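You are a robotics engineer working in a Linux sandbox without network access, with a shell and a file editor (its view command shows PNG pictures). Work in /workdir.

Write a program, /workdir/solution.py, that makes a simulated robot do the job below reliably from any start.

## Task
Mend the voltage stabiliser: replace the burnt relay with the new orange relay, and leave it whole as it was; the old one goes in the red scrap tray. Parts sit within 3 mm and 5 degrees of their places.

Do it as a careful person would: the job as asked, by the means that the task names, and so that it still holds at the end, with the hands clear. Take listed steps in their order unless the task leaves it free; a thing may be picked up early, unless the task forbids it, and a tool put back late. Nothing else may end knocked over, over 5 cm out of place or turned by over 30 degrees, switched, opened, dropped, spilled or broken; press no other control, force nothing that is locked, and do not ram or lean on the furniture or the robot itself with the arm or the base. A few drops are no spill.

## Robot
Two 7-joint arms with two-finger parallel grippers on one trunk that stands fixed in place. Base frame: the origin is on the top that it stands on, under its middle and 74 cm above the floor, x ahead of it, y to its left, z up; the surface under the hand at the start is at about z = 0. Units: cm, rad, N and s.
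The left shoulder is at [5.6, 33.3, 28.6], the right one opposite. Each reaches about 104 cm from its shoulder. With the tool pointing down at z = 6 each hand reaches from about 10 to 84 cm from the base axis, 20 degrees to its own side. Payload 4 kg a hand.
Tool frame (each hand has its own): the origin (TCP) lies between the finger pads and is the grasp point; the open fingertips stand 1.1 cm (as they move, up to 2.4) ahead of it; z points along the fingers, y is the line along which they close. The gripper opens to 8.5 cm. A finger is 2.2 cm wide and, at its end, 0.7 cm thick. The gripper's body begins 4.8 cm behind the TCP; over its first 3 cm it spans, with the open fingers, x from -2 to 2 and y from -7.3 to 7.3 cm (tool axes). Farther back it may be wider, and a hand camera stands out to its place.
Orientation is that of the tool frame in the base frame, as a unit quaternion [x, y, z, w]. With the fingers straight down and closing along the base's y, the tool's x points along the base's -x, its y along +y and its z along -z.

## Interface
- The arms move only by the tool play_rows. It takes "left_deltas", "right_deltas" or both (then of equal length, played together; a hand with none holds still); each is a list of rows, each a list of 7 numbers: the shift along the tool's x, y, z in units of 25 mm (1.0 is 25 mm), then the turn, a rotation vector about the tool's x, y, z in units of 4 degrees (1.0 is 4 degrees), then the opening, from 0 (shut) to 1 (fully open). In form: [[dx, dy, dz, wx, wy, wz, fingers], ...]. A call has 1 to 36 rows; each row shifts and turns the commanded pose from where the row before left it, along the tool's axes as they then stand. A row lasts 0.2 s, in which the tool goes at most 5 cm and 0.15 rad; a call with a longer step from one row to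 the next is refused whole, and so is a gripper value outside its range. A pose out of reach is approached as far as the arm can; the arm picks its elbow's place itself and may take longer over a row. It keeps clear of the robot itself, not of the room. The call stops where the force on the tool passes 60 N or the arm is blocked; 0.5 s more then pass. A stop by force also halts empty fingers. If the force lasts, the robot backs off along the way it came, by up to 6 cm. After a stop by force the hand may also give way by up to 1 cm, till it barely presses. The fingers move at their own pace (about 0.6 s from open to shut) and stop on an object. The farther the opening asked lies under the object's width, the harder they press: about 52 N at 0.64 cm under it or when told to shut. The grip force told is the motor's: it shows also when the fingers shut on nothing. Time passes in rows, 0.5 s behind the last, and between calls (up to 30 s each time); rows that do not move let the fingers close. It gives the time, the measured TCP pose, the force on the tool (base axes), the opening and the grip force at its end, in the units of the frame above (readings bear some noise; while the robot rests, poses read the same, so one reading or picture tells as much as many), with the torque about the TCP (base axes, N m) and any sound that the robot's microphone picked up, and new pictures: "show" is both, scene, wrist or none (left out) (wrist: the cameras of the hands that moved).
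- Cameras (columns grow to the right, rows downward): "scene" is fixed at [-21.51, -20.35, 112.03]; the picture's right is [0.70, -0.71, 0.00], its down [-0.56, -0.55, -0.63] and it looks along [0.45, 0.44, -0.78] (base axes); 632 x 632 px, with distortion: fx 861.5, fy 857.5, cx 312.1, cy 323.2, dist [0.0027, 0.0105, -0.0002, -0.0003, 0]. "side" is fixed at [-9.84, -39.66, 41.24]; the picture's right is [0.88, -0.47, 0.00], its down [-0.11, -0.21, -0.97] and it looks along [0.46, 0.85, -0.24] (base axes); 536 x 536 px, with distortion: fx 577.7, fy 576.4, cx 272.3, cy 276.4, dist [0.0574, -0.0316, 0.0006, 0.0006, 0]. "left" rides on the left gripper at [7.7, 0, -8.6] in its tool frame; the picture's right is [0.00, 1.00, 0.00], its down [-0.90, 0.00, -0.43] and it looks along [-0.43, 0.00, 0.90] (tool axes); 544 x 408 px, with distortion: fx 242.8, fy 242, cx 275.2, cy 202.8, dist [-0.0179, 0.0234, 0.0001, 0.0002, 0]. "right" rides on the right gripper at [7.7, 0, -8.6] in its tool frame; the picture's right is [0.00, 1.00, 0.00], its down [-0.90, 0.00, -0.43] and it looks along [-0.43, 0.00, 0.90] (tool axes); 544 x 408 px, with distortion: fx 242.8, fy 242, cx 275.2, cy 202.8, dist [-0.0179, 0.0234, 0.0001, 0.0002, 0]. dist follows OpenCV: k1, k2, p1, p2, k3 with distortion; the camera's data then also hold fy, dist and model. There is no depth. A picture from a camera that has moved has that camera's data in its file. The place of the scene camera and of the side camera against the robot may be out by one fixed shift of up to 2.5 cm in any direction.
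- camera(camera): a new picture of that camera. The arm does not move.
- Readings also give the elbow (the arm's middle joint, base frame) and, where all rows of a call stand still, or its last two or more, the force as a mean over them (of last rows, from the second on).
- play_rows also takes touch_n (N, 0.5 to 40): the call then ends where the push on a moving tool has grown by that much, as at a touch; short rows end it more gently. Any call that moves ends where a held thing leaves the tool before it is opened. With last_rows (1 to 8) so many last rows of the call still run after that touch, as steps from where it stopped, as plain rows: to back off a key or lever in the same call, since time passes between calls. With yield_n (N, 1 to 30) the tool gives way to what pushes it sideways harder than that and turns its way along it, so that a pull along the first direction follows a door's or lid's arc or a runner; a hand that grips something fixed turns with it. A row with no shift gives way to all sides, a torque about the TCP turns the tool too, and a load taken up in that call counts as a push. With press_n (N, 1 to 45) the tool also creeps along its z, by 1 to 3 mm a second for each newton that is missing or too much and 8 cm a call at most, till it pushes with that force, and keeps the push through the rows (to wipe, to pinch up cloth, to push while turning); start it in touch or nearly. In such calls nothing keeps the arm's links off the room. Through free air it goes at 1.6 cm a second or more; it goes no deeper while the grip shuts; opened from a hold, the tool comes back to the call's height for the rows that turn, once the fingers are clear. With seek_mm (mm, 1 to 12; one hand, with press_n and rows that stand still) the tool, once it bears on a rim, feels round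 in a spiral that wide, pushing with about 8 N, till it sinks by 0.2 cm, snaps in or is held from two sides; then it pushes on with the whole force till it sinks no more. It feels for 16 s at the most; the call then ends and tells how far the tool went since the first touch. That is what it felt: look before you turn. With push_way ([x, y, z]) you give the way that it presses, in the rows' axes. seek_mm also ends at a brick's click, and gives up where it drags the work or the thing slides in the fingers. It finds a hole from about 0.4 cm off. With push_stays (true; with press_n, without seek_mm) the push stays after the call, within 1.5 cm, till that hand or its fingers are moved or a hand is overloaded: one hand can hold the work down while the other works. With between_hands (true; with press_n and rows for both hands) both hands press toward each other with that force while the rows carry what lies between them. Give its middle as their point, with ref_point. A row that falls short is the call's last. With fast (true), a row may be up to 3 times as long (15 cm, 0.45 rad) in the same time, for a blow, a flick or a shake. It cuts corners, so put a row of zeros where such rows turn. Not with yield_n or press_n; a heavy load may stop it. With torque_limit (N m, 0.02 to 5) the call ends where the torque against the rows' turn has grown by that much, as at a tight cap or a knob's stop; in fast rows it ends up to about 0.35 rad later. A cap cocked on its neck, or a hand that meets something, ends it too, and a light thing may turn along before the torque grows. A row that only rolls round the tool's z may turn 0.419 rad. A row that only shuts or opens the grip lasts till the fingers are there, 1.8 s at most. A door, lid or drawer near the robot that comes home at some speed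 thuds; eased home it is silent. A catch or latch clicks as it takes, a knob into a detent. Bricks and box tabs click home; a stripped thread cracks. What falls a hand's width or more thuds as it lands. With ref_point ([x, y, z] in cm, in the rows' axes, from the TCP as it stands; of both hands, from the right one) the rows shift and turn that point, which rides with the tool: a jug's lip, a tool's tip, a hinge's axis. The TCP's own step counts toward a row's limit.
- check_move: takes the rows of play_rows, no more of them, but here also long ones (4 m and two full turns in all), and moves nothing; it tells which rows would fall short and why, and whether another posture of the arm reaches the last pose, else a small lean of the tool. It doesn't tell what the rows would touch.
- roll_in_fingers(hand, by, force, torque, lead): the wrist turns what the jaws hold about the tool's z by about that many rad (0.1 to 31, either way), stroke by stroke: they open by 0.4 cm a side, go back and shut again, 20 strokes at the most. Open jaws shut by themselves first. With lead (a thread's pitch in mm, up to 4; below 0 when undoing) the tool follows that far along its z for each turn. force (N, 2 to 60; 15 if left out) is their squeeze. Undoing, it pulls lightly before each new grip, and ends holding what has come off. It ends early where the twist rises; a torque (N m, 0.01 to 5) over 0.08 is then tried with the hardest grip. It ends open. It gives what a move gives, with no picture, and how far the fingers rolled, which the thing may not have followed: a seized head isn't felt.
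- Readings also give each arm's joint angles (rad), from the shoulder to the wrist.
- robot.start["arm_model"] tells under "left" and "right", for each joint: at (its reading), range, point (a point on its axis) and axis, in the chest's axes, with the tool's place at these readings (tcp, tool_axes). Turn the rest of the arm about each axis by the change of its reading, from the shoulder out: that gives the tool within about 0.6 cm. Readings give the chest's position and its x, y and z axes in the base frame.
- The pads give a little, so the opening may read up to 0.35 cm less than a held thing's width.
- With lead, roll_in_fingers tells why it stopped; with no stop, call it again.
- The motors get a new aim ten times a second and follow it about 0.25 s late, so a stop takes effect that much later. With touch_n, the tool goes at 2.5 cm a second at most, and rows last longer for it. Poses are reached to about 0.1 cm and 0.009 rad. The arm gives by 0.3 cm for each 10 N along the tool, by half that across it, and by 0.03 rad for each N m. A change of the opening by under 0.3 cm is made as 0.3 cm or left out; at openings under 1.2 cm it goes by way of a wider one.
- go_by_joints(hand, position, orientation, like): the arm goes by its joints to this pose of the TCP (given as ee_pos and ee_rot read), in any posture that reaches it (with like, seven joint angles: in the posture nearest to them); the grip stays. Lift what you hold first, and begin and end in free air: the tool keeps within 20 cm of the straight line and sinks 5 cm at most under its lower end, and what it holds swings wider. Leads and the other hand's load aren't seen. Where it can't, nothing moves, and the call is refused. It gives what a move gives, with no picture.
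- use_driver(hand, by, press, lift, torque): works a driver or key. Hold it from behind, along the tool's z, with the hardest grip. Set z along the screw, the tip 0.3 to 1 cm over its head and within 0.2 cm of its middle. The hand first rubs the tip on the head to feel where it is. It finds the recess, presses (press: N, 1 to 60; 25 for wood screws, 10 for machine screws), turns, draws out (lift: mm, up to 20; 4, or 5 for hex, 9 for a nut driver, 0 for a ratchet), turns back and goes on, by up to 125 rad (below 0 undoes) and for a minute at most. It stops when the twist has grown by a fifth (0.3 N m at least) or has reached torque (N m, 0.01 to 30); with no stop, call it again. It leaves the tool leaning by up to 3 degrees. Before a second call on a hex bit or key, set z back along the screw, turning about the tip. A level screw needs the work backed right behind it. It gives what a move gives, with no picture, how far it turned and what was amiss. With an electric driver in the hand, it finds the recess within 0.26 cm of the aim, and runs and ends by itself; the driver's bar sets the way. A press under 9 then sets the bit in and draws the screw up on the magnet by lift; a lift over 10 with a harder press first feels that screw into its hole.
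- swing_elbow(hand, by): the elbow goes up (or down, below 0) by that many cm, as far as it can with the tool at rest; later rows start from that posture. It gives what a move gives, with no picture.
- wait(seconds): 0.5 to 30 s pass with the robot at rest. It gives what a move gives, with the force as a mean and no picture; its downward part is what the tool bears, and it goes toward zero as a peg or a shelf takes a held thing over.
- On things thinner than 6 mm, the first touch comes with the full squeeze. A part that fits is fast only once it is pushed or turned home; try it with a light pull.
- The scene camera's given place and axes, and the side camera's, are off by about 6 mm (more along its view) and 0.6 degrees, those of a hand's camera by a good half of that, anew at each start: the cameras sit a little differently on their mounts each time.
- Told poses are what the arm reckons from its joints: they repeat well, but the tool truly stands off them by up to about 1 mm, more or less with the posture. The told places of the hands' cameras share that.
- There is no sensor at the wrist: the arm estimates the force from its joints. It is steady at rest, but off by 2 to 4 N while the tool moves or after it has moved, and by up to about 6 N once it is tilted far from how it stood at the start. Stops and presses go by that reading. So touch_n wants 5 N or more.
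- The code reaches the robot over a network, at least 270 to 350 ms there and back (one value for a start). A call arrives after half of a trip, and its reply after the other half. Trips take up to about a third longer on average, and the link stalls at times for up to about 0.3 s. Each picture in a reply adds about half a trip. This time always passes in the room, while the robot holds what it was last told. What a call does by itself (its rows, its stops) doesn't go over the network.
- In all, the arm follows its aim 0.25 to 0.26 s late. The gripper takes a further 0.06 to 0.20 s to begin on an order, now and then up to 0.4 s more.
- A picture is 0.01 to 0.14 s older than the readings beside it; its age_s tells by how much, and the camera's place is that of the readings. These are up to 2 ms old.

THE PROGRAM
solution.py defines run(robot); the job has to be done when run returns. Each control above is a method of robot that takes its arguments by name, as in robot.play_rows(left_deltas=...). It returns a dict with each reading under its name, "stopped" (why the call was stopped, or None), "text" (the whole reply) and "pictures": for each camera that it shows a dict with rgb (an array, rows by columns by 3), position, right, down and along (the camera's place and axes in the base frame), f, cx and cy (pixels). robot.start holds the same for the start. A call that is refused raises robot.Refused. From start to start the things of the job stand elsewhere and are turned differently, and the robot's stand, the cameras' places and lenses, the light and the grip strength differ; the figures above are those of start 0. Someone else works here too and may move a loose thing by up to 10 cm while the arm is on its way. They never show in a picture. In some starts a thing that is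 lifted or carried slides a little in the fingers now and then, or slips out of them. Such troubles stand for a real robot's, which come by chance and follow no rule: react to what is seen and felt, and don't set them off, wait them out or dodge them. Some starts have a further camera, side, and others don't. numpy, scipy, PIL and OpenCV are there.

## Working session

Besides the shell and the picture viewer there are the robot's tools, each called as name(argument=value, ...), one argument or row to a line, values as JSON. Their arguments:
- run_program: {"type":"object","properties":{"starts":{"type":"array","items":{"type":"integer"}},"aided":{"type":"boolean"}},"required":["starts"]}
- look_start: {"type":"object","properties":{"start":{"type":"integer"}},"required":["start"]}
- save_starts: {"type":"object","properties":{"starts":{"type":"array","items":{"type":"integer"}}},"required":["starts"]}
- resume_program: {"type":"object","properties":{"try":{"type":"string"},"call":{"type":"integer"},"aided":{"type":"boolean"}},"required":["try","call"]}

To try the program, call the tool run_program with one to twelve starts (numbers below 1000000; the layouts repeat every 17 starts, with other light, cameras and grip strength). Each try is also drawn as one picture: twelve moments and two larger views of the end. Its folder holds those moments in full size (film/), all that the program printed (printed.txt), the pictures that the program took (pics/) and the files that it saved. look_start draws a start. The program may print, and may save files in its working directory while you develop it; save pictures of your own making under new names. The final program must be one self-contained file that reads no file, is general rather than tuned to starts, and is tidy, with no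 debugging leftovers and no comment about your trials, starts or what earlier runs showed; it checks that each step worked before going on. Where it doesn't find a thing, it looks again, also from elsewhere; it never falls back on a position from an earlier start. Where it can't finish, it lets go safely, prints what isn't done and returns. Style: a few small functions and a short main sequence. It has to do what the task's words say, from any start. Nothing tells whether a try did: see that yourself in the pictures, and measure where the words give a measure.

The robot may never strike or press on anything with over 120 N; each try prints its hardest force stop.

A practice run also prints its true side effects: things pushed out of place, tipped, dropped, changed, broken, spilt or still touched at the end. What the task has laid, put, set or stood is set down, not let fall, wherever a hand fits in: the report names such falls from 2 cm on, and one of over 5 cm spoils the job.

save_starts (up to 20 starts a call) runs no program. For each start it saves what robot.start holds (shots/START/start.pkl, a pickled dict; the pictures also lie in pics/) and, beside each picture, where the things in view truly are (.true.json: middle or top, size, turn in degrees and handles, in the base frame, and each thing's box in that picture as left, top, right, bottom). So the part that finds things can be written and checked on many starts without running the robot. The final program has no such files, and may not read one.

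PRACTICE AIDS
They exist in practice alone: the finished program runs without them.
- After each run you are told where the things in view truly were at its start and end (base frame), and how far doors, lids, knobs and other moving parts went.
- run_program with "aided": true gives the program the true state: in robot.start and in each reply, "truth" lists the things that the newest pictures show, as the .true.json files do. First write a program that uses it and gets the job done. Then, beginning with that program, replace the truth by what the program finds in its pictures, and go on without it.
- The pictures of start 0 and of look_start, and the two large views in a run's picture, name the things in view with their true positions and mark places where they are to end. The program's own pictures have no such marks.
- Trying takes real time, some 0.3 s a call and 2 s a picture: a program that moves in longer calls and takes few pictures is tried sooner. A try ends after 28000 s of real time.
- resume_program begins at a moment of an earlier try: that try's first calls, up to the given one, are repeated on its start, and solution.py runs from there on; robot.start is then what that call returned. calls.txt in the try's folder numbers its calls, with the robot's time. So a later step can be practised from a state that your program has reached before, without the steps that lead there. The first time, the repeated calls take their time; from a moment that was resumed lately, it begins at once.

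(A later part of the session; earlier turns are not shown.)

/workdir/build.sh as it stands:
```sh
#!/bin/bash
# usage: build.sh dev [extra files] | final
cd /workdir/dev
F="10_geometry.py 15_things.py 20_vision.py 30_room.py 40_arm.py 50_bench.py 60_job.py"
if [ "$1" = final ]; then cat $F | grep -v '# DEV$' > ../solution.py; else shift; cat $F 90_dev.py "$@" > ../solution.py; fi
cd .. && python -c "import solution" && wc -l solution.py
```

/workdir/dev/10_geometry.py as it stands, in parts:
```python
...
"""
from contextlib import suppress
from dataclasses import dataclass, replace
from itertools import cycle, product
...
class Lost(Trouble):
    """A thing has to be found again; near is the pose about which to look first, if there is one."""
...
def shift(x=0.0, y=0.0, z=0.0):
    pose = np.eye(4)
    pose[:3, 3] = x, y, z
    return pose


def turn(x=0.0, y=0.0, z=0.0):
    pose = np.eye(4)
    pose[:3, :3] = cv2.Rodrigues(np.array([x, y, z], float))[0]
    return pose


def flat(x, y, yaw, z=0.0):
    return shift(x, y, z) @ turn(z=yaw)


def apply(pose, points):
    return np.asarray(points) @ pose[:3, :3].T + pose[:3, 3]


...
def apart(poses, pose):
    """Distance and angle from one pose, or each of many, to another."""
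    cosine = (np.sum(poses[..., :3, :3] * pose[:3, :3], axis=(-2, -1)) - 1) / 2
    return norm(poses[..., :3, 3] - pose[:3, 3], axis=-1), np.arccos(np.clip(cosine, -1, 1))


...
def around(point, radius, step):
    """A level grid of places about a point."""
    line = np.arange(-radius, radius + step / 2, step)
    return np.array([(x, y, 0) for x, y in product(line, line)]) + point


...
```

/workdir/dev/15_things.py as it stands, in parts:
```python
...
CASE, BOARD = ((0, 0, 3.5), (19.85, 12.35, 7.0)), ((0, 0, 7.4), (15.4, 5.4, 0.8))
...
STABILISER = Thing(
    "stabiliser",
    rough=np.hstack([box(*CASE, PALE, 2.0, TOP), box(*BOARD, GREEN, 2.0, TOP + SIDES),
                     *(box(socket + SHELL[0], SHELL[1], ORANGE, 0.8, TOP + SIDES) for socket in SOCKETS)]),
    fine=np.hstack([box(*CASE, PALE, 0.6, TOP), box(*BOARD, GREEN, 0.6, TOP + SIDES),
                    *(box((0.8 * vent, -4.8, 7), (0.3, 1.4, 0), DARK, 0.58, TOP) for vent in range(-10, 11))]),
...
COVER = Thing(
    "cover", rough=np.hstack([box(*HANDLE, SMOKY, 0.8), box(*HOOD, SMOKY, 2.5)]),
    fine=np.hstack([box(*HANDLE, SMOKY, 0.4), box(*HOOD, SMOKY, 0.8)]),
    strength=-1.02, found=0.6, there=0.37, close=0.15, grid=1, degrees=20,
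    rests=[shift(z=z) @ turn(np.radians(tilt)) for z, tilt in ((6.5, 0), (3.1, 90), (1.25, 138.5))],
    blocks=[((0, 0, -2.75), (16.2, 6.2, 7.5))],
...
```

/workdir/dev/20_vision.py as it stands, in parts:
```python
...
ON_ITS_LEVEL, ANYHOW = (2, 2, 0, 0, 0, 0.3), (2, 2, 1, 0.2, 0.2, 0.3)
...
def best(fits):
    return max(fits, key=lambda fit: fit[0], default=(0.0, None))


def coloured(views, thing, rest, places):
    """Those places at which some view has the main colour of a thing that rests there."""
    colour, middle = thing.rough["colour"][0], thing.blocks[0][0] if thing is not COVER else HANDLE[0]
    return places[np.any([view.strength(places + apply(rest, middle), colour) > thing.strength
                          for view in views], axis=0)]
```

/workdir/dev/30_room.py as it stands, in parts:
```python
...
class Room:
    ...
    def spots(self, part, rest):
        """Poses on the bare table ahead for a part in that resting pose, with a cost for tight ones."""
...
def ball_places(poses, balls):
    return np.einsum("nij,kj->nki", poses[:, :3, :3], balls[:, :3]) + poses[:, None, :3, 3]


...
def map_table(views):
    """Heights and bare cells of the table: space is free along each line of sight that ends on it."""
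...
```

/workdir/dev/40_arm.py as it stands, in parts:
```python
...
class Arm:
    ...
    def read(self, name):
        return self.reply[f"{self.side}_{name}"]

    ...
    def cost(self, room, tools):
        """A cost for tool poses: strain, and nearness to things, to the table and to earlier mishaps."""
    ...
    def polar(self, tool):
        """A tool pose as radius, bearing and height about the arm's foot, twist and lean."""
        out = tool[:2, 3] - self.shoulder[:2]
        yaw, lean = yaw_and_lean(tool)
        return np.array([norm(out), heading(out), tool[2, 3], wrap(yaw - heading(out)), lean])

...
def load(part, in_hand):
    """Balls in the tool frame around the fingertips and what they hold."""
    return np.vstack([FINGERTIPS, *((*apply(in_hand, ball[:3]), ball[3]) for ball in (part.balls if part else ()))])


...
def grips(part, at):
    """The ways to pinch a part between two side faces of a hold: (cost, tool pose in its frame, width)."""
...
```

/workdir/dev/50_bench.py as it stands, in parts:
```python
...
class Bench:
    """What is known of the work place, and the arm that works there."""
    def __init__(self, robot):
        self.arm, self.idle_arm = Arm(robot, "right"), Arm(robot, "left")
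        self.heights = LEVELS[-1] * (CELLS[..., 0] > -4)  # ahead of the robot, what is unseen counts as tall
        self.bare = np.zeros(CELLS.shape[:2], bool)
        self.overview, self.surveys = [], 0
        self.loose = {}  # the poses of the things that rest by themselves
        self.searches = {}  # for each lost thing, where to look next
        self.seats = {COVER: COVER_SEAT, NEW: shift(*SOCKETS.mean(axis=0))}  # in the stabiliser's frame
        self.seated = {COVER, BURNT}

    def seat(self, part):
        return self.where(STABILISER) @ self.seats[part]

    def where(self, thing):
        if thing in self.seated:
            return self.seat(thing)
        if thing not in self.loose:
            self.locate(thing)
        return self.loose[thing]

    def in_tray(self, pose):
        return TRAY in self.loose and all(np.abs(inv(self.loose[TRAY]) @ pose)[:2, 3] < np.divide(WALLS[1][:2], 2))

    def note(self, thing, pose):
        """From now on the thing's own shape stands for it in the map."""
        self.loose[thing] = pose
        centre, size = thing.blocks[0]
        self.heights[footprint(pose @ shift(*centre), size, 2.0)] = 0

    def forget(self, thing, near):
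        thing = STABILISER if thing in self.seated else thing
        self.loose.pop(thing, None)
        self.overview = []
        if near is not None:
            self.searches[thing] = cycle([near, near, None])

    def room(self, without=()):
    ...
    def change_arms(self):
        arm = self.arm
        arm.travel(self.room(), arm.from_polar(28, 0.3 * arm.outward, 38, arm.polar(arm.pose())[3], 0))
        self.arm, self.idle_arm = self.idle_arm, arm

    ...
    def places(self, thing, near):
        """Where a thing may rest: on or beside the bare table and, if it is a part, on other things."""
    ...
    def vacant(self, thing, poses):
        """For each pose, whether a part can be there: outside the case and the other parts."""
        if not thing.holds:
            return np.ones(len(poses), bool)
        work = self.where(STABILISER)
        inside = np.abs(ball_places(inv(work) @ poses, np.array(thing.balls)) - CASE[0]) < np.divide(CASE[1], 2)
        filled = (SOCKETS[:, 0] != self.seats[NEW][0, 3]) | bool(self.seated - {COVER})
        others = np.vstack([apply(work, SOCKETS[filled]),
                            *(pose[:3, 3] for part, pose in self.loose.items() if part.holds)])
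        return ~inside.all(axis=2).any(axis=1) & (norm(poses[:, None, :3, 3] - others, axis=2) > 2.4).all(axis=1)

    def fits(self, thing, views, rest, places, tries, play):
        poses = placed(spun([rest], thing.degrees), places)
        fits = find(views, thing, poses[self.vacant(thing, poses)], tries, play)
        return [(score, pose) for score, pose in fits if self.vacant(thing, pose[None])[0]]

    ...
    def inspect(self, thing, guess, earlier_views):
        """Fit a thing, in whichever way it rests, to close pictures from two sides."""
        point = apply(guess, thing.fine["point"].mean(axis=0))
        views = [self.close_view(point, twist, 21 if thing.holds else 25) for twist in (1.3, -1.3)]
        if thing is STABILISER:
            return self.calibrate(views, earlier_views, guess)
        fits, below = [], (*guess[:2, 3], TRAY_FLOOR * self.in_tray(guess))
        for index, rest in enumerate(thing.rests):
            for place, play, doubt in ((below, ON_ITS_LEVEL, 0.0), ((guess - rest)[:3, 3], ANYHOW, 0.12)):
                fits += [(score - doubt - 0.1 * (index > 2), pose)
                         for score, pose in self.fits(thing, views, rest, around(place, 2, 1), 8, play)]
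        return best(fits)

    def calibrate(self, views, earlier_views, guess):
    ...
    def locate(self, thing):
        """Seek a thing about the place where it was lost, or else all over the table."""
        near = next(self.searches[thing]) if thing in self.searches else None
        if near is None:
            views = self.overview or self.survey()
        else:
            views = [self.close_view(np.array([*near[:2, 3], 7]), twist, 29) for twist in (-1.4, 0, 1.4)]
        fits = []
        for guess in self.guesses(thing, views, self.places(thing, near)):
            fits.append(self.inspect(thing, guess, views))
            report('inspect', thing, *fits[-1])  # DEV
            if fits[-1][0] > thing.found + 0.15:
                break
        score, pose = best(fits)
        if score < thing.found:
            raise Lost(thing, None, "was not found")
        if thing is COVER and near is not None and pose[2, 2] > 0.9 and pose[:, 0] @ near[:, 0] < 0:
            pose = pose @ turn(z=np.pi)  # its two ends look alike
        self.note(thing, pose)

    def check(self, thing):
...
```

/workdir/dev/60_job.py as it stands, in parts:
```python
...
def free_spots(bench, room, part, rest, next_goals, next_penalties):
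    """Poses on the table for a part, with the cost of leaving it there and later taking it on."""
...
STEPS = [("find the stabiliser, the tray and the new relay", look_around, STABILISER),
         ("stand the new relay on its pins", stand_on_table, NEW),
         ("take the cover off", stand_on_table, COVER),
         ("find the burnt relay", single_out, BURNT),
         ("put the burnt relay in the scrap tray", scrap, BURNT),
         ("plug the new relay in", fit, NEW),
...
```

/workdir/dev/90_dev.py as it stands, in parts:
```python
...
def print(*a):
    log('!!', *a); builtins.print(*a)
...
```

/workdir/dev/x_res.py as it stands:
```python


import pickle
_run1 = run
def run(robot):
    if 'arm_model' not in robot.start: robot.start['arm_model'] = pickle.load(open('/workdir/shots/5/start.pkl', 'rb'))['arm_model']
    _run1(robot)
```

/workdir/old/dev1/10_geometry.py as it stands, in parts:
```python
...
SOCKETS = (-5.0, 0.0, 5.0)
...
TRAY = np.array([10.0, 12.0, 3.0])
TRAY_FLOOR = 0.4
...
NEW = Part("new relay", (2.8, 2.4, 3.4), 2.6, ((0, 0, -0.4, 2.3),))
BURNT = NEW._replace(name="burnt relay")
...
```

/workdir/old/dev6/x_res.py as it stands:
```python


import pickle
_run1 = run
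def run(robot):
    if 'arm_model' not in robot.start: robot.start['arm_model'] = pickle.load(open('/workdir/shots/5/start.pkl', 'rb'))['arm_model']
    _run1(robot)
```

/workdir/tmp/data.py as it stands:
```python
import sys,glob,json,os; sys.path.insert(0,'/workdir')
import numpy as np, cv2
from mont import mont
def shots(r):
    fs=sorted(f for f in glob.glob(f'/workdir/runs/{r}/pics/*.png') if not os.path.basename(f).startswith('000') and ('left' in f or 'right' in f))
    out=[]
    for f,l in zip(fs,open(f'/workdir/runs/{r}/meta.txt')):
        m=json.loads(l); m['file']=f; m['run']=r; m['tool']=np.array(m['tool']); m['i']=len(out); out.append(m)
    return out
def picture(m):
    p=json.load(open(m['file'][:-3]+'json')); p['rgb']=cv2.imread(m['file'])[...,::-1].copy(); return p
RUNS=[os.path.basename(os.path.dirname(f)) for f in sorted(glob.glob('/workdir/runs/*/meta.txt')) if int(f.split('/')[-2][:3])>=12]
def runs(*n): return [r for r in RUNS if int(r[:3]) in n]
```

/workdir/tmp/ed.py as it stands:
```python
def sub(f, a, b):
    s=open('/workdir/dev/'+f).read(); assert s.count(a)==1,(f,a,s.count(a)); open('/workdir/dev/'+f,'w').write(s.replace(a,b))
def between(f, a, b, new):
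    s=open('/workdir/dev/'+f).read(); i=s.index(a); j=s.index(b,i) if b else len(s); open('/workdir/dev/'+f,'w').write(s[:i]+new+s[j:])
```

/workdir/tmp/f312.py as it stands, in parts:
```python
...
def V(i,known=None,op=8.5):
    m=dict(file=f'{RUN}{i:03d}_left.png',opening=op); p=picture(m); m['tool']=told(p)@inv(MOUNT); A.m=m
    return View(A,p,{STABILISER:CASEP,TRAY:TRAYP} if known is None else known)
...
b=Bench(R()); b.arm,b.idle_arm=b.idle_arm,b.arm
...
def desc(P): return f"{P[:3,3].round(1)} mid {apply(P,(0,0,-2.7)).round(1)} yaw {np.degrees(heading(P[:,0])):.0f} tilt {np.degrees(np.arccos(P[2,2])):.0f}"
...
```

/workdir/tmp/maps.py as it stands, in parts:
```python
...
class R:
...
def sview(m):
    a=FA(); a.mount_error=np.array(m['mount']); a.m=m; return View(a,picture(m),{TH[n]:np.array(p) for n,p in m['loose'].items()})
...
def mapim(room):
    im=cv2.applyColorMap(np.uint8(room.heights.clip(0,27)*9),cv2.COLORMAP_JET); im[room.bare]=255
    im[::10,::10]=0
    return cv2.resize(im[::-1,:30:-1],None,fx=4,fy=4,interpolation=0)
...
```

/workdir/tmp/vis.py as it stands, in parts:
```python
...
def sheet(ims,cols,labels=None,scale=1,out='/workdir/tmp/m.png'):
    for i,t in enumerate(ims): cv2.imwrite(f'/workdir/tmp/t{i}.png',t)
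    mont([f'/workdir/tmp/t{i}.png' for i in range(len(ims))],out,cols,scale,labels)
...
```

```bash
cd /workdir && cat dev/x_drop.py; grep -l "inspect.*cover" runs/*/log.txt | tr '\n' ' '; echo; grep -H "inspect.*cover" runs/0[3-9]*/log.txt | cut -c6-150 | tail -60
```

```text
# DEV harness: makes parts fall, to practise the recovery
DROPS = {'new relay': 1, 'burnt relay': 1, 'cover': 0}
_run = run
def run(robot):
    rng = np.random.default_rng(int(robot.start['pictures']['left']['f'] * 1000) + 1)
    play = robot.play_rows
    st = dict(part=None, left=None)
    def play_rows(**k):
        arm = BENCH[0].arm; key = arm.side + '_deltas'
        if arm.part is not st['part']:
            st['part'] = arm.part
            st['left'] = int(rng.integers(11, 32)) if arm.part and DROPS[arm.part.name] and rng.random() < (1 if arm.part is BURNT else 0.65) else None
        if st['left'] is not None and key in k and len(k) == 1:
            rows = k[key]
            if len(rows) > st['left']:
                n = st['left']; DROPS[arm.part.name] -= 1; st['left'] = None
                wide = (arm.read('opening') + 0.8) / 8.5
                rows = (rows[:n] + [r[:6] + [wide] for r in rows[n:n + 3]])[:36]
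                play(**{key: rows}); log('DROP', arm.part.name)
                r = play(**{key: [[0] * 7]}); r['stopped'] = 'left the tool'
                return r
            st['left'] -= len(rows)
        return play(**k)
    robot.play_rows = play_rows
    _run(robot)
runs/020_start37/log.txt runs/022_start25/log.txt runs/027_start34/log.txt runs/027_start36/log.txt runs/027_start38/log.txt runs/029_start34/log.txt runs/031_start38/log.txt runs/032_start38/log.txt runs/033_start38/log.txt runs/034_start38/log.txt runs/035_start38/log.txt runs/036_start38/log.txt runs/037_start38/log.txt runs/038_start38/log.txt runs/041_start45/log.txt runs/042_start52/log.txt runs/042_start56/log.txt runs/047_start65/log.txt runs/057_start207/log.txt 
034_start38/log.txt:inspect #54 cover 0.64 [16.56 -5.25  1.25] err [-0.07  0.09  0.07] yaw -0.1 tilt 138/138
034_start38/log.txt:inspect #56 cover 0.74 [16.57 -5.26  1.25] err [-0.06  0.08  0.07] yaw -0.1 tilt 138/138
034_start38/log.txt:inspect #58 cover 0.68 [16.6  -5.23  1.25] err [-0.03  0.11  0.07] yaw 0.0 tilt 138/138
034_start38/log.txt:inspect #63 cover 0.68 [16.55 -5.22  1.25] err [-0.08  0.11  0.07] yaw 0.3 tilt 138/138
034_start38/log.txt:inspect #65 cover 0.76 [16.58 -5.23  1.25] err [-0.04  0.11  0.07] yaw -0.1 tilt 138/138
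034_start38/log.txt:inspect #70 cover 0.66 [16.57 -5.27  1.25] err [-0.05  0.04  0.07] yaw 0.9 tilt 138/138
034_start38/log.txt:inspect #72 cover 0.72 [16.6  -5.27  1.25] err [-0.03  0.07  0.07] yaw 0.0 tilt 138/138
034_start38/log.txt:inspect #74 cover 0.24 [20.03  9.98 -0.25] err [ 4.9  16.17 -6.11] yaw 72.6 tilt 10/138
034_start38/log.txt:inspect #79 cover 0.65 [16.56 -5.28  1.25] err [-0.06  0.03  0.07] yaw 0.9 tilt 138/138
034_start38/log.txt:inspect #81 cover 0.71 [16.62 -5.24  1.25] err [-0.01  0.1   0.07] yaw -0.1 tilt 138/138
034_start38/log.txt:inspect #83 cover 0.33 [16.34 -2.95  1.25] err [-0.23  2.2   0.07] yaw 6.1 tilt 138/138
034_start38/log.txt:inspect #88 cover 0.68 [16.59 -5.26  1.25] err [-0.04  0.05  0.07] yaw 0.8 tilt 138/138
034_start38/log.txt:inspect #90 cover 0.71 [16.61 -5.28  1.25] err [-0.02  0.06  0.07] yaw 0.0 tilt 138/138
034_start38/log.txt:inspect #92 cover 0.22 [20.45 10.1   1.25] err [ 5.16 14.16  0.07] yaw 62.3 tilt 138/138
034_start38/log.txt:inspect #97 cover 0.65 [16.58 -5.28  1.25] err [-0.04  0.04  0.07] yaw 0.7 tilt 138/138
034_start38/log.txt:inspect #99 cover 0.73 [16.61 -5.29  1.25] err [-0.02  0.04  0.07] yaw 0.1 tilt 138/138
034_start38/log.txt:inspect #101 cover 0.33 [16.56 -2.29  1.25] err [-0.13  3.48  0.07] yaw -13.8 tilt 138/138
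035_start38/log.txt:inspect #27 cover 0.67 [16.57 -5.21  1.25] err [-0.06  0.04  0.07] yaw -0.3 tilt 138/138
035_start38/log.txt:inspect #29 cover 0.66 [16.58 -5.27  1.25] err [-0.05 -0.03  0.07] yaw -0.1 tilt 138/138
035_start38/log.txt:inspect #31 cover 0.74 [16.59 -5.24  1.25] err [-0.04  0.    0.07] yaw -0.2 tilt 138/138
035_start38/log.txt:inspect #36 cover 0.61 [16.56 -5.24  1.25] err [-0.07  0.01  0.07] yaw -0.3 tilt 138/138
035_start38/log.txt:inspect #38 cover 0.74 [16.57 -5.25  1.25] err [-0.06 -0.01  0.07] yaw -0.2 tilt 138/138
035_start38/log.txt:inspect #40 cover 0.31 [16.56 -0.79  1.25] err [3.43 4.67 0.07] yaw 157.3 tilt 138/138
035_start38/log.txt:inspect #45 cover 0.63 [16.56 -5.23  1.25] err [-0.07  0.01  0.07] yaw -0.2 tilt 138/138
035_start38/log.txt:inspect #47 cover 0.73 [16.59 -5.23  1.25] err [-0.04  0.01  0.07] yaw -0.2 tilt 138/138
035_start38/log.txt:inspect #49 cover 0.32 [17.24 -2.71  3.1 ] err [-0.28  2.34 -0.1 ] yaw -1.1 tilt 90/138
035_start38/log.txt:inspect #54 cover 0.62 [16.56 -5.24  1.25] err [-0.07  0.    0.07] yaw -0.2 tilt 138/138
035_start38/log.txt:inspect #56 cover 0.7 [16.58 -5.2   1.25] err [-0.05  0.05  0.07] yaw -0.4 tilt 138/138
035_start38/log.txt:inspect #58 cover 0.7 [16.63 -5.25  1.25] err [-0.   -0.02  0.07] yaw 0.0 tilt 138/138
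035_start38/log.txt:inspect #63 cover 0.63 [16.57 -5.23  1.25] err [-0.06  0.02  0.07] yaw -0.3 tilt 138/138
035_start38/log.txt:inspect #65 cover 0.74 [16.58 -5.23  1.25] err [-0.05  0.01  0.07] yaw -0.2 tilt 138/138
035_start38/log.txt:inspect #67 cover 0.24 [20.1   9.97 -0.27] err [ 4.92 16.07 -6.13] yaw -107.1 tilt 10/138
035_start38/log.txt:inspect #72 cover 0.6 [16.54 -5.23  1.25] err [-0.09  0.02  0.07] yaw -0.3 tilt 138/138
035_start38/log.txt:inspect #74 cover 0.74 [16.58 -5.23  1.25] err [-0.05  0.01  0.07] yaw -0.2 tilt 138/138
035_start38/log.txt:inspect #76 cover 0.32 [23.78  4.45  3.1 ] err [11.57  9.91 -0.1 ] yaw 159.9 tilt 90/138
035_start38/log.txt:inspect #81 cover 0.63 [16.54 -5.21  1.25] err [-0.09  0.03  0.07] yaw -0.2 tilt 138/138
035_start38/log.txt:inspect #83 cover 0.74 [16.61 -5.25  1.25] err [-0.02 -0.    0.07] yaw -0.3 tilt 138/138
035_start38/log.txt:inspect #85 cover 0.26 [19.25 10.03 -0.36] err [ 4.34 16.13 -6.23] yaw 71.7 tilt 9/138
035_start38/log.txt:inspect #90 cover 0.63 [16.55 -5.23  1.25] err [-0.08  0.02  0.07] yaw -0.2 tilt 138/138
035_start38/log.txt:inspect #92 cover 0.74 [16.57 -5.24  1.25] err [-0.06 -0.    0.07] yaw -0.2 tilt 138/138
035_start38/log.txt:inspect #94 cover 0.73 [16.57 -5.23  1.25] err [-0.06  0.01  0.07] yaw -0.3 tilt 138/138
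035_start38/log.txt:inspect #99 cover 0.65 [16.57 -5.19  1.25] err [-0.06  0.04  0.07] yaw 0.2 tilt 138/138
035_start38/log.txt:inspect #101 cover 0.73 [16.6  -5.22  1.25] err [-0.02  0.01  0.07] yaw 0.0 tilt 138/138
035_start38/log.txt:inspect #103 cover 0.22 [22.72  7.26  1.25] err [ 9.61 12.9   0.07] yaw 162.9 tilt 138/138
036_start38/log.txt:inspect #28 cover 0.88 [16.07 -1.89  6.5 ] err [-0.03  0.01  0.  ] yaw 179.7 tilt 0/0
037_start38/log.txt:inspect #24 cover 0.81 [24.99 44.06  6.5 ] err [-0.01 -0.14  0.  ] yaw -179.5 tilt 0/0
038_start38/log.txt:inspect #27 cover 0.51 [15.21 -1.96  1.25] err [0.43 0.18 0.07] yaw -4.6 tilt 138/138
038_start38/log.txt:inspect #29 cover 0.68 [14.73 -1.98  1.25] err [-0.06  0.03  0.07] yaw -0.4 tilt 138/138
038_start38/log.txt:inspect #31 cover 0.33 [14.78 -4.93  1.25] err [-0.01 -2.93  0.07] yaw -0.0 tilt 138/138
038_start38/log.txt:inspect #42 cover 0.88 [34.15 40.    6.5 ] err [-0.05 -0.    0.  ] yaw 179.6 tilt 0/0
041_start45/log.txt:inspect #32 cover 0.78 [34.   31.87  6.5 ] err [ 0.   -0.03 -0.  ] yaw 0.4 tilt 0/0
042_start52/log.txt:inspect #50 cover 0.89 [13.82  8.34  6.5 ] err [-0.08  0.04 -0.  ] yaw -0.1 tilt 0/0
042_start56/log.txt:inspect #35 cover 0.74 [37.77 23.24  6.5 ] err [0.07 0.14 0.  ] yaw -0.5 tilt 0/0
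042_start56/log.txt:inspect #37 cover 0.4 [27.85 33.56  1.25] err [-8.07 10.52 -0.53] yaw 0.0 tilt 138/0
042_start56/log.txt:inspect #39 cover 0.25 [31.24 43.02  6.5 ] err [-6.46 19.92  0.  ] yaw 88.0 tilt 0/0
047_start65/log.txt:inspect #35 cover 0.91 [ 14.04 -14.28   6.5 ] err [0.04 0.02 0.  ] yaw -179.7 tilt 0/0
047_start65/log.txt:inspect #42 cover 0.89 [ 14.54 -14.09   6.5 ] err [0.04 0.01 0.  ] yaw -179.4 tilt 0/0
057_start207/log.txt:inspect #41 cover 0.19 [20.74 29.44  3.1 ] 
057_start207/log.txt:inspect #43 cover 0.23 [26.62 15.08  1.25] 
057_start207/log.txt:inspect #45 cover 0.68 [19.54 18.89 13.7 ] 
```

```bash
cd /workdir/tmp && cat > h312.py <<'E'
from f312 import *
import time
P=np.load('p312.npy')
_v=Bench.vacant
def vacant(self,thing,poses):
    o=ball_places(inv(self.where(STABILISER))@poses,thing.rough["point"][::5])
    bad=(np.abs(o-CASE[0])<np.divide(CASE[1],2)-0.6).all(axis=2)|(o[...,2]<-0.5)
    return _v(self,thing,poses)&~bad.any(axis=1)
Bench.vacant=vacant
def ranks(views,pl,rests,play,tries=25):
    for rest in rests:
        t=time.time(); F=b.fits(COVER,views,rest,coloured(views,COVER,rest,pl),tries,play)
        hit=[i for i,(s_,p) in enumerate(F) if apart(p,P)[0]<2.5]
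        print('  rest',round(np.degrees(np.arccos(rest[2,2]))),'hits',hit,[round(F[i][0],2) for i in hit],'others',np.sort([f[0] for i,f in enumerate(F) if i not in hit])[::-1][:5],round(time.time()-t))
        o=best([f for i,f in enumerate(F) if i not in hit]); print('      ',desc(o[1]))
rests=COVER.rests+[shift(z=1.2)@turn(np.radians(175))]
if __name__=='__main__':
    ranks([V(i) for i in (191,194,197)],b.places(COVER,shift(33.9,25.6)),rests,ANYHOW)
    ranks([V(i) for i in (256, 258, 261, 264, 267)],b.places(COVER,None),rests,ANYHOW)
E
python h312.py
```

```text
  rest 0 hits [] [] others [0.33 0.33 0.32 0.29 0.29] 3
       [29.4 10.   7.5] mid [29.4  9.7  4.8] yaw 77 tilt 6
  rest 90 hits [] [] others [0.4  0.4  0.38 0.37 0.37] 3
       [28.5 19.8  3.2] mid [31.1 19.5  3.8] yaw -96 tilt 103
  rest 138 hits [4, 5, 12] [np.float64(0.74), np.float64(0.26), np.float64(0.43)] others [0.53 0.46 0.46 0.44 0.43] 3
       [28.7 16.   5.1] mid [30.  16.   7.5] yaw -91 tilt 152
  rest 175 hits [8, 12, 13] [np.float64(0.54), np.float64(0.53), np.float64(0.44)] others [0.43 0.42 0.41 0.41 0.4 ] 3
       [43.1 23.   4. ] mid [43.2 23.7  6.7] yaw -105 tilt 166
  rest 0 hits [] [] others [0.4  0.4  0.37 0.37 0.25] 7
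       [41.4  7.   6.1] mid [41.3  7.   3.4] yaw 84 tilt 1
  rest 90 hits [] [] others [0.38 0.37 0.34 0.32 0.3 ] 7
       [38.6 16.   3. ] mid [41.3 15.7  3.2] yaw -95 tilt 94
  rest 138 hits [1] [np.float64(0.64)] others [0.48 0.36 0.3  0.29 0.26] 6
       [-0.5  2.3  2.8] mid [-0.5  0.2  4.5] yaw -179 tilt 129
  rest 175 hits [4, 6] [np.float64(0.44), np.float64(0.35)] others [0.43 0.39 0.36 0.35 0.33] 6
       [ 21.  -14.    1.5] mid [ 21. -13.   4.] yaw -0 tilt 158
```

```bash
cd /workdir && PYTHONPATH=tmp python - <<'E'
from ed import *
sub('10_geometry.py','from contextlib import suppress\n','from collections import deque\nfrom contextlib import suppress\n')
sub('50_bench.py','''        self.searches = {}  # for each lost thing, where to look next
''','''        self.searches = {}  # for each lost thing, where to look next
        self.false_leads = deque(maxlen=12)  # where a close look has lately shown that it is not
''')
sub('50_bench.py','''        """For each pose, whether a part can be there: outside the case and the other parts."""
        if not thing.holds:
            return np.ones(len(poses), bool)
        work = self.where(STABILISER)
        inside = np.abs(ball_places(inv(work) @ poses, np.array(thing.balls)) - CASE[0]) < np.divide(CASE[1], 2)
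        filled = (SOCKETS[:, 0] != self.seats[NEW][0, 3]) | bool(self.seated - {COVER})
        others = np.vstack([apply(work, SOCKETS[filled]),
                            *(pose[:3, 3] for part, pose in self.loose.items() if part.holds)])
        return ~inside.all(axis=2).any(axis=1) & (norm(poses[:, None, :3, 3] - others, axis=2) > 2.4).all(axis=1)
''','''        """For each pose, whether a part can be there: outside the table, the case and the other parts."""
        if not thing.holds:
            return np.ones(len(poses), bool)
        work = self.where(STABILISER)
        outline = ball_places(inv(work) @ poses, thing.rough["point"][::5])
        sunk = (np.abs(outline - CASE[0]) < np.divide(CASE[1], 2) - 0.6).all(axis=2) | (outline[..., 2] < -0.6)
        filled = (SOCKETS[:, 0] != self.seats[NEW][0, 3]) | bool(self.seated - {COVER})
        taken = np.vstack([apply(work, SOCKETS[filled]), *self.false_leads,
                           *(pose[:3, 3] for part, pose in self.loose.items() if part.holds)])
        return ~sunk.any(axis=1) & (norm(poses[:, None, :3, 3] - taken, axis=2) > 2.4).all(axis=1)
''')
sub('50_bench.py','''        fits, below = [], (*guess[:2, 3], TRAY_FLOOR * self.in_tray(guess))
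        for index, rest in enumerate(thing.rests):
            for place, play, doubt in ((below, ON_ITS_LEVEL, 0.0), ((guess - rest)[:3, 3], ANYHOW, 0.12)):
                fits += [(score - doubt - 0.1 * (index > 2), pose)
                         for score, pose in self.fits(thing, views, rest, around(place, 2, 1), 8, play)]
        return best(fits)
''','''        below = (*guess[:2, 3], TRAY_FLOOR * self.in_tray(guess))
        ways = [(shift(*-guess[:3, 3]) @ guess, guess[:3, 3], ANYHOW, 0.12)]
        for index, rest in enumerate(thing.rests):
            doubt = 0.1 * (index > 2)
            ways += [(rest, below, ON_ITS_LEVEL, doubt), (rest, (guess - rest)[:3, 3], ANYHOW, doubt + 0.12)]
        return best((score - doubt, pose) for rest, place, play, doubt in ways
                    for score, pose in self.fits(thing, views, rest, around(place, 2, 1), 8, play))
''')
sub('50_bench.py','''            if fits[-1][0] > thing.found + 0.15:
                break
        score, pose = best(fits)
        if score < thing.found:
            raise Lost(thing, None, "was not found")
''','''            if fits[-1][0] > thing.found + 0.15:
                break
            if fits[-1][0] < thing.found - 0.12:
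                self.false_leads.append(guess[:3, 3])
        score, pose = best(fits)
        if score < thing.found:
            raise Lost(thing, None, "was not found")
        self.false_leads.clear()
''')
E
grep -n "ANYHOW" dev/50_bench.py; grep -h "inspect.*cover" runs/0[3-9]*/log.txt | awk '{print $4}' | sort -n | uniq -c | awk '{printf "%s:%s ",$2,$1}'; echo; grep -H "inspect.*cover 0\.[45]" runs/0[3-9]*/log.txt | cut -c6-150
cat > dev/x_312.py <<'E'


import pickle
def _mid(bench, work):
    bench.change_arms(); bench.where(STABILISER); bench.where(TRAY)
    bench.seated = {NEW}; bench.seats[NEW] = shift(*SOCKETS[1]); bench.loose[BURNT] = flat(23.5, 34.7, np.radians(-149), 3.0)
    bench.forget(COVER, flat(33.9, 25.6, np.radians(88), 20))
STEPS[:] = [("mid", _mid, STABILISER), STEPS[-1]]
E
```

```text
125:                              ANYHOW if places[:, 2].any() else ON_ITS_LEVEL)
139:        ways = [(shift(*-guess[:3, 3]) @ guess, guess[:3, 3], ANYHOW, 0.12)]
142:            ways += [(rest, below, ON_ITS_LEVEL, doubt), (rest, (guess - rest)[:3, 3], ANYHOW, doubt + 0.12)]
0.19:1 0.22:2 0.23:1 0.24:2 0.25:1 0.26:1 0.3:1 0.31:2 0.32:2 0.33:4 0.4:1 0.51:1 0.53:1 0.6:1 0.61:1 0.62:1 0.63:4 0.64:1 0.65:3 0.66:5 0.67:2 0.68:5 0.7:3 0.71:2 0.72:1 0.73:5 0.74:8 0.75:2 0.76:1 0.77:1 0.78:1 0.81:1 0.86:1 0.88:2 0.89:3 0.91:1 
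033_start38/log.txt:inspect #26 cover 0.53 [ 11.62 -11.3    3.1 ] err [-0.14  0.05  0.  ] yaw -0.2 tilt 90/90
038_start38/log.txt:inspect #27 cover 0.51 [15.21 -1.96  1.25] err [0.43 0.18 0.07] yaw -4.6 tilt 138/138
042_start56/log.txt:inspect #37 cover 0.4 [27.85 33.56  1.25] err [-8.07 10.52 -0.53] yaw 0.0 tilt 138/0
```

```bash
cd /workdir && PYTHONPATH=tmp python - <<'E'
from ed import *
sub('15_things.py','strength=-1.02, found=0.6,','strength=-1.02, found=0.52,')
E
./build.sh dev x_res.py x_312.py
```

```text
1201 solution.py
```

resume_program(
  try="058_start312",
  call=190,
  aided=true,
)

```text
start 312: the program ran to its end; ended at 2320 s after 682 calls; force stops 0; side effects: none; picture: runs/059_start312/film.png
truly, at the start (base frame, cm): voltage stabiliser middle [20.0, 14.4, 3.9], turned -92.0 degrees; orange relay middle [20.1, 19.4, 9.1], turned 88.0 degrees; orange relay middle [19.8, 9.4, 9.1], turned 88.0 degrees; orange relay middle [33.2, 1.0, 1.2], turned -55.0 degrees; clear cover middle [20.0, 14.4, 10.8], turned -92.0 degrees; burnt relay middle [20.0, 14.4, 9.1], turned 88.0 degrees; red scrap tray top [23.3, 35.0, 0.4], turned 90.0 degrees; leaflet middle [49.4, 11.2, 13.3], turned -96.0 degrees; yellow banana plug middle [35.7, 53.2, 0.6], turned 90.0 degrees; yellow banana plug middle [35.7, 58.4, 0.6], turned 90.0 degrees; relay block middle [21.8, -1.0, 0.8], turned -90.0 degrees; black banana plug middle [35.7, 65.2, 0.6], turned 90.0 degrees; yellow banana lead middle [23.4, 55.8, 0.3]; orange pack cover middle [41.3, -20.5, 6.6], turned -90.0 degrees; red scrap tray middle [23.3, 35.0, 1.5], turned -90.0 degrees; black banana plug middle [35.7, 70.4, 0.6], turned 90.0 degrees
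truly, at the end (base frame, cm): voltage stabiliser middle [19.9, 14.4, 3.9], turned -92.0 degrees; orange relay middle [20.1, 19.4, 9.1], turned 88.0 degrees; orange relay middle [19.8, 9.4, 9.1], turned 88.0 degrees; orange relay middle [19.9, 14.4, 9.1], turned 88.0 degrees; clear cover middle [28.9, 33.9, 4.8], turned -89.0 degrees; burnt relay middle [23.5, 34.7, 2.6], turned -149.0 degrees; red scrap tray top [23.2, 35.2, 0.4], turned 91.0 degrees; red scrap tray middle [23.2, 35.2, 1.5], turned -89.0 degrees; teal cell middle [26.6, -50.8, 3.8], turned -60.0 degrees; blue spacer middle [32.3, -37.5, 1.5], turned 90.0 degrees; teal cell middle [22.0, -50.8, 3.8], turned 160.0 degrees; teal cell middle [26.6, -55.0, 3.8], turned 80.0 degrees; fuse block middle [34.8, -43.7, 0.7], turned -90.0 degrees; black thumb nut middle [38.3, -38.0, 0.8], turned 90.0 degrees; blue spacer middle [32.3, -32.5, 1.5], turned 90.0 degrees; leaflet middle [49.4, 11.2, 13.3], turned -96.0 degrees
Trouble: the cover was not found.
Trouble: the cover cannot be moved from where it seems to be.
Trouble: the cover cannot be moved from where it seems to be.
Trouble: the cover cannot be moved from where it seems to be.
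Trouble: the cover cannot be moved from where it seems to be.
Trouble: the cover was not found.
Trouble: the cover cannot be moved from where it seems to be.
Trouble: the cover was not found.
Trouble: the cover was not found.
Trouble: the cover was not found.
Trouble: the cover was not found.
Trouble: the cover was not found.
Trouble: the cover was not found.
Trouble: the cover cannot be moved from where it seems to be.
Trouble: the cover cannot be moved from where it seems to be.
Trouble: the cover was not found.
Trouble: the cover was not found.
Trouble: the cover was not found.
Trouble: the cover was not found.
Trouble: the cover was not found.
Not done: put the cover back.
```

```bash
cd /workdir && cp old/final_058.py solution.py; cut -c1-150 runs/059*/log.txt | head -70
```

```text
== _mid stabiliser t 508.6 cpu 1
   guess #4 stabiliser 0.71 [19.62 14.05  0.  ] err [-0.28 -0.35  0.  ] yaw 179.9 tilt 0/0
   guess #4 stabiliser 0.44 [19.42  9.34  0.  ] err [-0.48 -5.06  0.  ] yaw 179.8 tilt 0/0
   guess #4 stabiliser 0.43 [19.79 18.94  0.  ] err [-0.11  4.54  0.  ] yaw 179.2 tilt 0/0
   mount [-0.34  0.18 -0.07] [ 0.21 -0.2  -0.06]
inspect #6 stabiliser 0.91 [19.95 14.41  0.  ] err [0.05 0.01 0.  ] yaw -179.7 tilt 0/0
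   guess #6 scrap tray 0.75 [23.13 35.29  0.  ] err [-0.07  0.09  0.  ] yaw 179.7 tilt 0/0
   guess #6 scrap tray 0.27 [19.86 35.97  0.  ] err [-3.34  0.77  0.  ] yaw 166.0 tilt 0/0
   guess #6 scrap tray 0.27 [19.88 39.14  0.  ] err [-3.32  3.94  0.  ] yaw -179.0 tilt 0/0
   unwound [-2.18 -0.22 -3.01  2.42  0.46  0.89 -2.62] [-0.06  0.02 -0.66  1.86  0.03  0.38 -0.02]
inspect #8 scrap tray 0.84 [23.29 35.34  0.  ] err [0.09 0.14 0.  ] yaw 179.6 tilt 0/0
== fit cover t 613.9 cpu 38
   guess #11 cover 0.4 [28.23 19.96  3.03] err [  0.64 -13.46   0.54] yaw 8.5 tilt 149/159
   guess #11 cover 0.39 [28.69 23.04  5.63] err [  1.75 -10.65   2.68] yaw 3.9 tilt 133/159
   guess #11 cover 0.38 [29.21 15.38 10.78] err [ -1.5  -18.1    7.93] yaw 169.6 tilt 136/159
   guess #11 cover 0.37 [28.69 15.91  7.99] err [ -2.04 -17.68   5.15] yaw 170.8 tilt 136/159
inspect #13 cover 0.26 [27.34 17.87  3.1 ] err [  1.13 -16.19  -1.7 ] yaw -4.4 tilt 90/159
inspect #15 cover 0.3 [27.41 22.    1.25] err [  0.3  -11.81  -1.53] yaw 2.1 tilt 138/159
inspect #17 cover 0.19 [29.28 17.58 10.65] err [ -1.69 -16.07   7.57] yaw 173.9 tilt 129/159
!! Trouble: the cover was not found.
   guess #20 cover 0.58 [28.12 34.09  3.07] err [0.32 0.35 0.74] yaw 0.9 tilt 156/159
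   guess #20 cover 0.54 [31.94 34.47  3.67] err [0.89 0.35 0.49] yaw 178.6 tilt 127/159
   guess #20 cover 0.4 [23.66 17.1  12.39] err [ -2.66 -17.58   7.7 ] yaw -17.5 tilt 92/159
   guess #20 cover 0.39 [23.1  27.37  6.75] err [-5.86 -5.24  4.32] yaw 88.7 tilt 151/159
inspect #22 cover 0.59 [27.86 33.96  2.21] err [-0.07  0.07 -0.07] yaw -0.3 tilt 159/159
inspect #24 cover 0.39 [31.95 35.72  3.74] err [0.94 1.69 0.62] yaw 179.6 tilt 129/159
inspect #26 cover 0.35 [22.14 16.04 11.7 ] err [ -9.44 -17.9    6.57] yaw 179.3 tilt 83/159
   grip? 171.2 [25.19 -0.28  8.9  -2.85  0.09] [ 12.  -20.    3.1] [45.   -1.59  3.43  1.59  1.29]
   grip? 194.8 [25.09 -0.28  8.9  -2.85  0.  ] [ 12.  -20.    3.1] [45.   -1.59  3.53  1.59  1.2 ]
   grip? 213.0 [25.29 -0.28  8.89 -2.85  0.17] [ 12.  -20.    3.1] [45.   -1.59  3.33  1.59  1.38]
!! Trouble: the cover cannot be moved from where it seems to be.
   guess #29 cover 0.58 [28.03 33.99  2.66] err [0.3  0.16 0.29] yaw -1.0 tilt 154/159
   guess #29 cover 0.44 [25.4  38.92  2.68] err [-3.48  2.35 -1.72] yaw -90.6 tilt 98/159
   guess #29 cover 0.36 [32.65 34.45  2.29] err [ 1.79  0.24 -0.67] yaw -174.2 tilt 133/159
   guess #29 cover 0.36 [23.   18.87 12.35] err [ -3.23 -14.67   7.73] yaw 6.7 tilt 94/159
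inspect #31 cover 0.58 [27.88 33.97  2.21] err [-0.05  0.07 -0.07] yaw -0.3 tilt 159/159
inspect #33 cover 0.38 [27.45 39.67  1.65] err [-1.45  3.98 -1.13] yaw -91.1 tilt 138/159
inspect #35 cover 0.39 [31.81 35.81  2.93] err [ 0.86  1.74 -0.11] yaw 179.5 tilt 131/159
   grip? 171.2 [25.2  -0.28  8.89 -2.85  0.09] [ 12.  -20.    3.1] [45.   -1.59  3.43  1.59  1.29]
   grip? 194.5 [25.1  -0.28  8.9  -2.85 -0.  ] [ 12.  -20.    3.1] [45.   -1.59  3.53  1.59  1.2 ]
   grip? 213.2 [25.3  -0.28  8.88 -2.85  0.17] [ 12.  -20.    3.1] [45.   -1.59  3.33  1.59  1.38]
!! Trouble: the cover cannot be moved from where it seems to be.
   guess #38 cover 0.62 [28.07 34.    2.71] err [0.49 0.14 0.27] yaw -0.3 tilt 151/159
   guess #38 cover 0.46 [25.32 38.91  2.81] err [-3.63  2.34 -1.6 ] yaw -91.5 tilt 98/159
   guess #38 cover 0.39 [32.55 34.    3.63] err [1.95 0.26 0.92] yaw -176.1 tilt 141/159
   guess #38 cover 0.3 [24.9  28.02  8.96] err [-3.96 -5.74  1.47] yaw 88.8 tilt 3/159
inspect #40 cover 0.53 [28.06 33.99  2.64] err [0.5  0.11 0.19] yaw -0.3 tilt 150/159
inspect #42 cover 0.4 [26.06 37.57  6.9 ] err [-2.84  3.67 -0.6 ] yaw 90.1 tilt 0/159
inspect #44 cover 0.32 [31.94 33.76  4.25] err [ 0.92 -0.17  1.12] yaw 179.6 tilt 128/159
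   grip? 178.6 [26.34 -0.27  8.93 -2.86  0.26] [ 12.  -20.    3.1] [45.   -1.59  3.41  1.59  1.31]
   grip? 182.5 [26.24 -0.27  8.95 -2.86  0.17] [ 12.  -20.    3.1] [45.   -1.59  3.51  1.59  1.23]
   grip? 237.1 [26.44 -0.27  8.9  -2.86  0.35] [ 12.  -20.    3.1] [45.   -1.59  3.3   1.59  1.4 ]
!! Trouble: the cover cannot be moved from where it seems to be.
   guess #47 cover 0.62 [28.06 33.97  2.68] err [0.49 0.14 0.23] yaw -0.5 tilt 150/159
   guess #47 cover 0.4 [27.25 38.84  3.29] err [-1.55  3.09  0.45] yaw -90.6 tilt 137/159
   guess #47 cover 0.35 [32.6  34.43  2.21] err [ 1.77  0.24 -0.72] yaw -174.3 tilt 134/159
   guess #47 cover 0.35 [25.75 41.85  7.05] err [-3.09  7.96 -0.45] yaw -93.0 tilt 1/159
inspect #49 cover 0.52 [28.09 33.97  2.74] err [0.56 0.08 0.26] yaw -0.3 tilt 149/159
inspect #51 cover 0.38 [24.89 40.65  6.9 ] err [-4.01  6.75 -0.6 ] yaw 89.0 tilt 0/159
inspect #53 cover 0.36 [32.12 33.98  6.5 ] err [ 3.22  0.08 -1.  ] yaw 4.9 tilt 0/159
   grip? 174.8 [26.45 -0.27  8.96 -2.86  0.26] [ 12.  -20.    3.1] [45.   -1.59  3.42  1.59  1.3 ]
   grip? 190.3 [26.35 -0.27  8.98 -2.86  0.17] [ 12.  -20.    3.1] [45.   -1.59  3.52  1.59  1.21]
   grip? 223.4 [26.55 -0.27  8.93 -2.86  0.35] [ 12.  -20.    3.1] [45.   -1.59  3.32  1.59  1.39]
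!! Trouble: the cover cannot be moved from where it seems to be.
   guess #56 cover 0.62 [28.03 33.95  2.5 ] err [0.45 0.06 0.06] yaw 0.6 tilt 151/159
   guess #56 cover 0.42 [27.27 38.86  3.27] err [-1.53  3.08  0.41] yaw -90.4 tilt 136/159
   guess #56 cover 0.36 [23.11 18.75 12.72] err [ -3.12 -14.77   8.  ] yaw 7.3 tilt 92/159
   guess #56 cover 0.36 [32.54 34.27  3.43] err [1.53 0.05 0.29] yaw -174.8 tilt 128/159
inspect #58 cover 0.52 [28.08 33.99  2.67] err [0.54 0.1  0.2 ] yaw -0.3 tilt 150/159
inspect #60 cover 0.24 [27.7  36.35  1.65] err [-2.98  2.32 -1.13] yaw -176.9 tilt 138/159
```

```bash
cd /workdir && cat > tmp/cur.py <<'E'
import sys,types
src=''.join(open(f'/workdir/dev/{f}.py').read() for f in '10_geometry 15_things 20_vision 30_room 40_arm 50_bench 60_job'.split())
m=types.ModuleType('solution'); sys.modules['solution']=m; exec(compile(src,'cur','exec'),m.__dict__); m.report=m.log=lambda *a:None
E
cd tmp && cat > flip.py <<'E'
import cur
from maps import *
from multiprocessing import Pool
def mk(r):
    S=shots(r)
    for m in S: m.setdefault('loose',{}); m.setdefault('mount',[0]*6)
    K=S[9]['known']; F=lambda n,d=0: flat(*K[n]['centre'][:2],np.radians(K[n]['yaw']+d))
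    b=Bench(R()); b.arm,b.idle_arm=b.idle_arm,b.arm
    h,b.bare=map_table([sview(m) for m in S[:5] if m['tag'].startswith('survey')]); b.heights=np.minimum(b.heights,h)
    b.note(STABILISER,F('voltage stabiliser',180)); b.note(TRAY,F('red scrap tray')); b.note(NEW,F('orange relay')@NEW.rests[1]); del b.loose[NEW]; b.seated={NEW}
    return b
def one(r):
    b=mk(r); a=b.arm; room=b.room()
    up=free_spots(b,room,COVER,COVER.rests[0],b.seat(COVER)[None],0.0)
    g0,p0=room.spots(COVER,COVER.rests[1])
    g,p=free_spots(b,room,COVER,COVER.rests[1],*up)
    out=[]
    for goals,pen in ((g,p-p.min(initial=250)),(g0,p0)):
        B=(999,None,None)
        for c,grip,w in grips(COVER,COVER.rests[2]):
            if len(goals):
                t=pen+a.cost(room,goals@grip); i=t.argmin()
                if t[i]<B[0]: B=(round(t[i]),round(pen[i]),goals[i][:2,3],a.polar(goals[i]@grip)[3:])
        out.append(B)
    return f"L{int(r[9:])%17} up {len(up[0])} {up[1].min():.0f} side {len(g0)} {len(g)} min {p.min(initial=250):.0f} flip {out[0]} | no onward {out[1]}",mapim(room)
seen={}
for r in RUNS:
    if r not in('039_start41','050_start64') and int(r[:3])<56 and len(shots(r))>=10 and len(shots(r)[9]['known'])>=4 and 'orange relay' in shots(r)[9]['known']: seen[int(r[9:])%17]=r
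if __name__=='__main__':
    ims=[]
    with Pool(2) as P:
        for o,im in P.imap(one,[seen[k] for k in sorted(seen)]): print(o); ims.append(im)
    sheet(ims,5,sorted(seen),0.6)
E
time python flip.py
```

```text
L0 up 544 12 side 398 259 min 35 flip (8, 3, array([ 16., -20.]), array([2.09, 1.02])) | no onward (2, 0, array([  8., -16.]), array([-1.47,  0.93]))
L1 up 652 13 side 466 321 min 36 flip (15, 2, array([16.,  6.]), array([1.41, 0.93])) | no onward (2, 0, array([  8., -12.]), array([-1.81,  0.93]))
L2 up 780 11 side 613 467 min 34 flip (5, 3, array([ 16., -20.]), array([2.09, 1.02])) | no onward (2, 0, array([ 10., -16.]), array([-1.52,  0.93]))
L3 up 384 11 side 239 228 min 33 flip (24, 13, array([38.,  6.]), array([1.98, 0.93])) | no onward (6, 3, array([  8., -10.]), array([-1.82,  0.93]))
L4 up 874 12 side 735 608 min 33 flip (6, 3, array([ 16., -12.]), array([2.37, 0.93])) | no onward (2, 0, array([ 10., -10.]), array([-1.87,  0.93]))
L5 up 698 13 side 513 360 min 44 flip (8, 3, array([ 16., -18.]), array([2.09, 1.02])) | no onward (3, 1, array([ 10., -24.]), array([-1.17,  0.93]))
L6 up 170 12 side 40 17 min 66 flip (228, 4, array([ 12., -14.]), array([1.59, 1.28])) | no onward (113, 32, array([34., 30.]), array([3.  , 0.93]))
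L7 up 687 11 side 607 564 min 32 flip (5, 3, array([34., 20.]), array([1.68, 0.93])) | no onward (1, 0, array([38.,  6.]), array([1.42, 0.93]))
L8 up 202 14 side 26 17 min 54 flip (57, 31, array([12., 54.]), array([-1.64,  0.93])) | no onward (38, 24, array([ 8., 10.]), array([-2.1 ,  0.93]))
L9 up 162 12 side 30 17 min 52 flip (24, 13, array([ 8., 14.]), array([-2.25,  0.93])) | no onward (11, 3, array([ 8., 12.]), array([-2.17,  0.93]))
L10 up 708 13 side 549 401 min 34 flip (4, 2, array([ 16., -14.]), array([2.37, 0.93])) | no onward (2, 0, array([ 10., -10.]), array([-1.87,  0.93]))
L11 up 158 14 side 19 4 min 72 flip (228, 4, array([ 12., -14.]), array([1.59, 1.28])) | no onward (53, 32, array([ 8., 10.]), array([-1.85,  0.93]))
L12 up 982 14 side 879 631 min 37 flip (4, 1, array([ 16., -12.]), array([2.37, 0.93])) | no onward (3, 1, array([ 10., -24.]), array([-1.17,  0.93]))
L13 up 138 14 side 49 41 min 55 flip (37, 18, array([ 8., 16.]), array([-1.91,  0.93])) | no onward (20, 6, array([ 8., 18.]), array([-1.94,  0.93]))
L14 up 588 12 side 532 459 min 33 flip (5, 4, array([ 16., -14.]), array([2.37, 0.93])) | no onward (1, 1, array([38., 14.]), array([1.52, 0.93]))
L15 up 793 11 side 593 392 min 34 flip (4, 3, array([ 16., -14.]), array([2.37, 0.93])) | no onward (2, 0, array([  8., -18.]), array([-1.47,  0.93]))
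L16 up 828 13 side 720 485 min 36 flip (5, 4, array([ 16., -14.]), array([2.37, 0.93])) | no onward (3, 2, array([ 16., -14.]), array([2.37, 0.93]))
real	0m19.842s
user	0m31.340s
sys	0m1.367s
```

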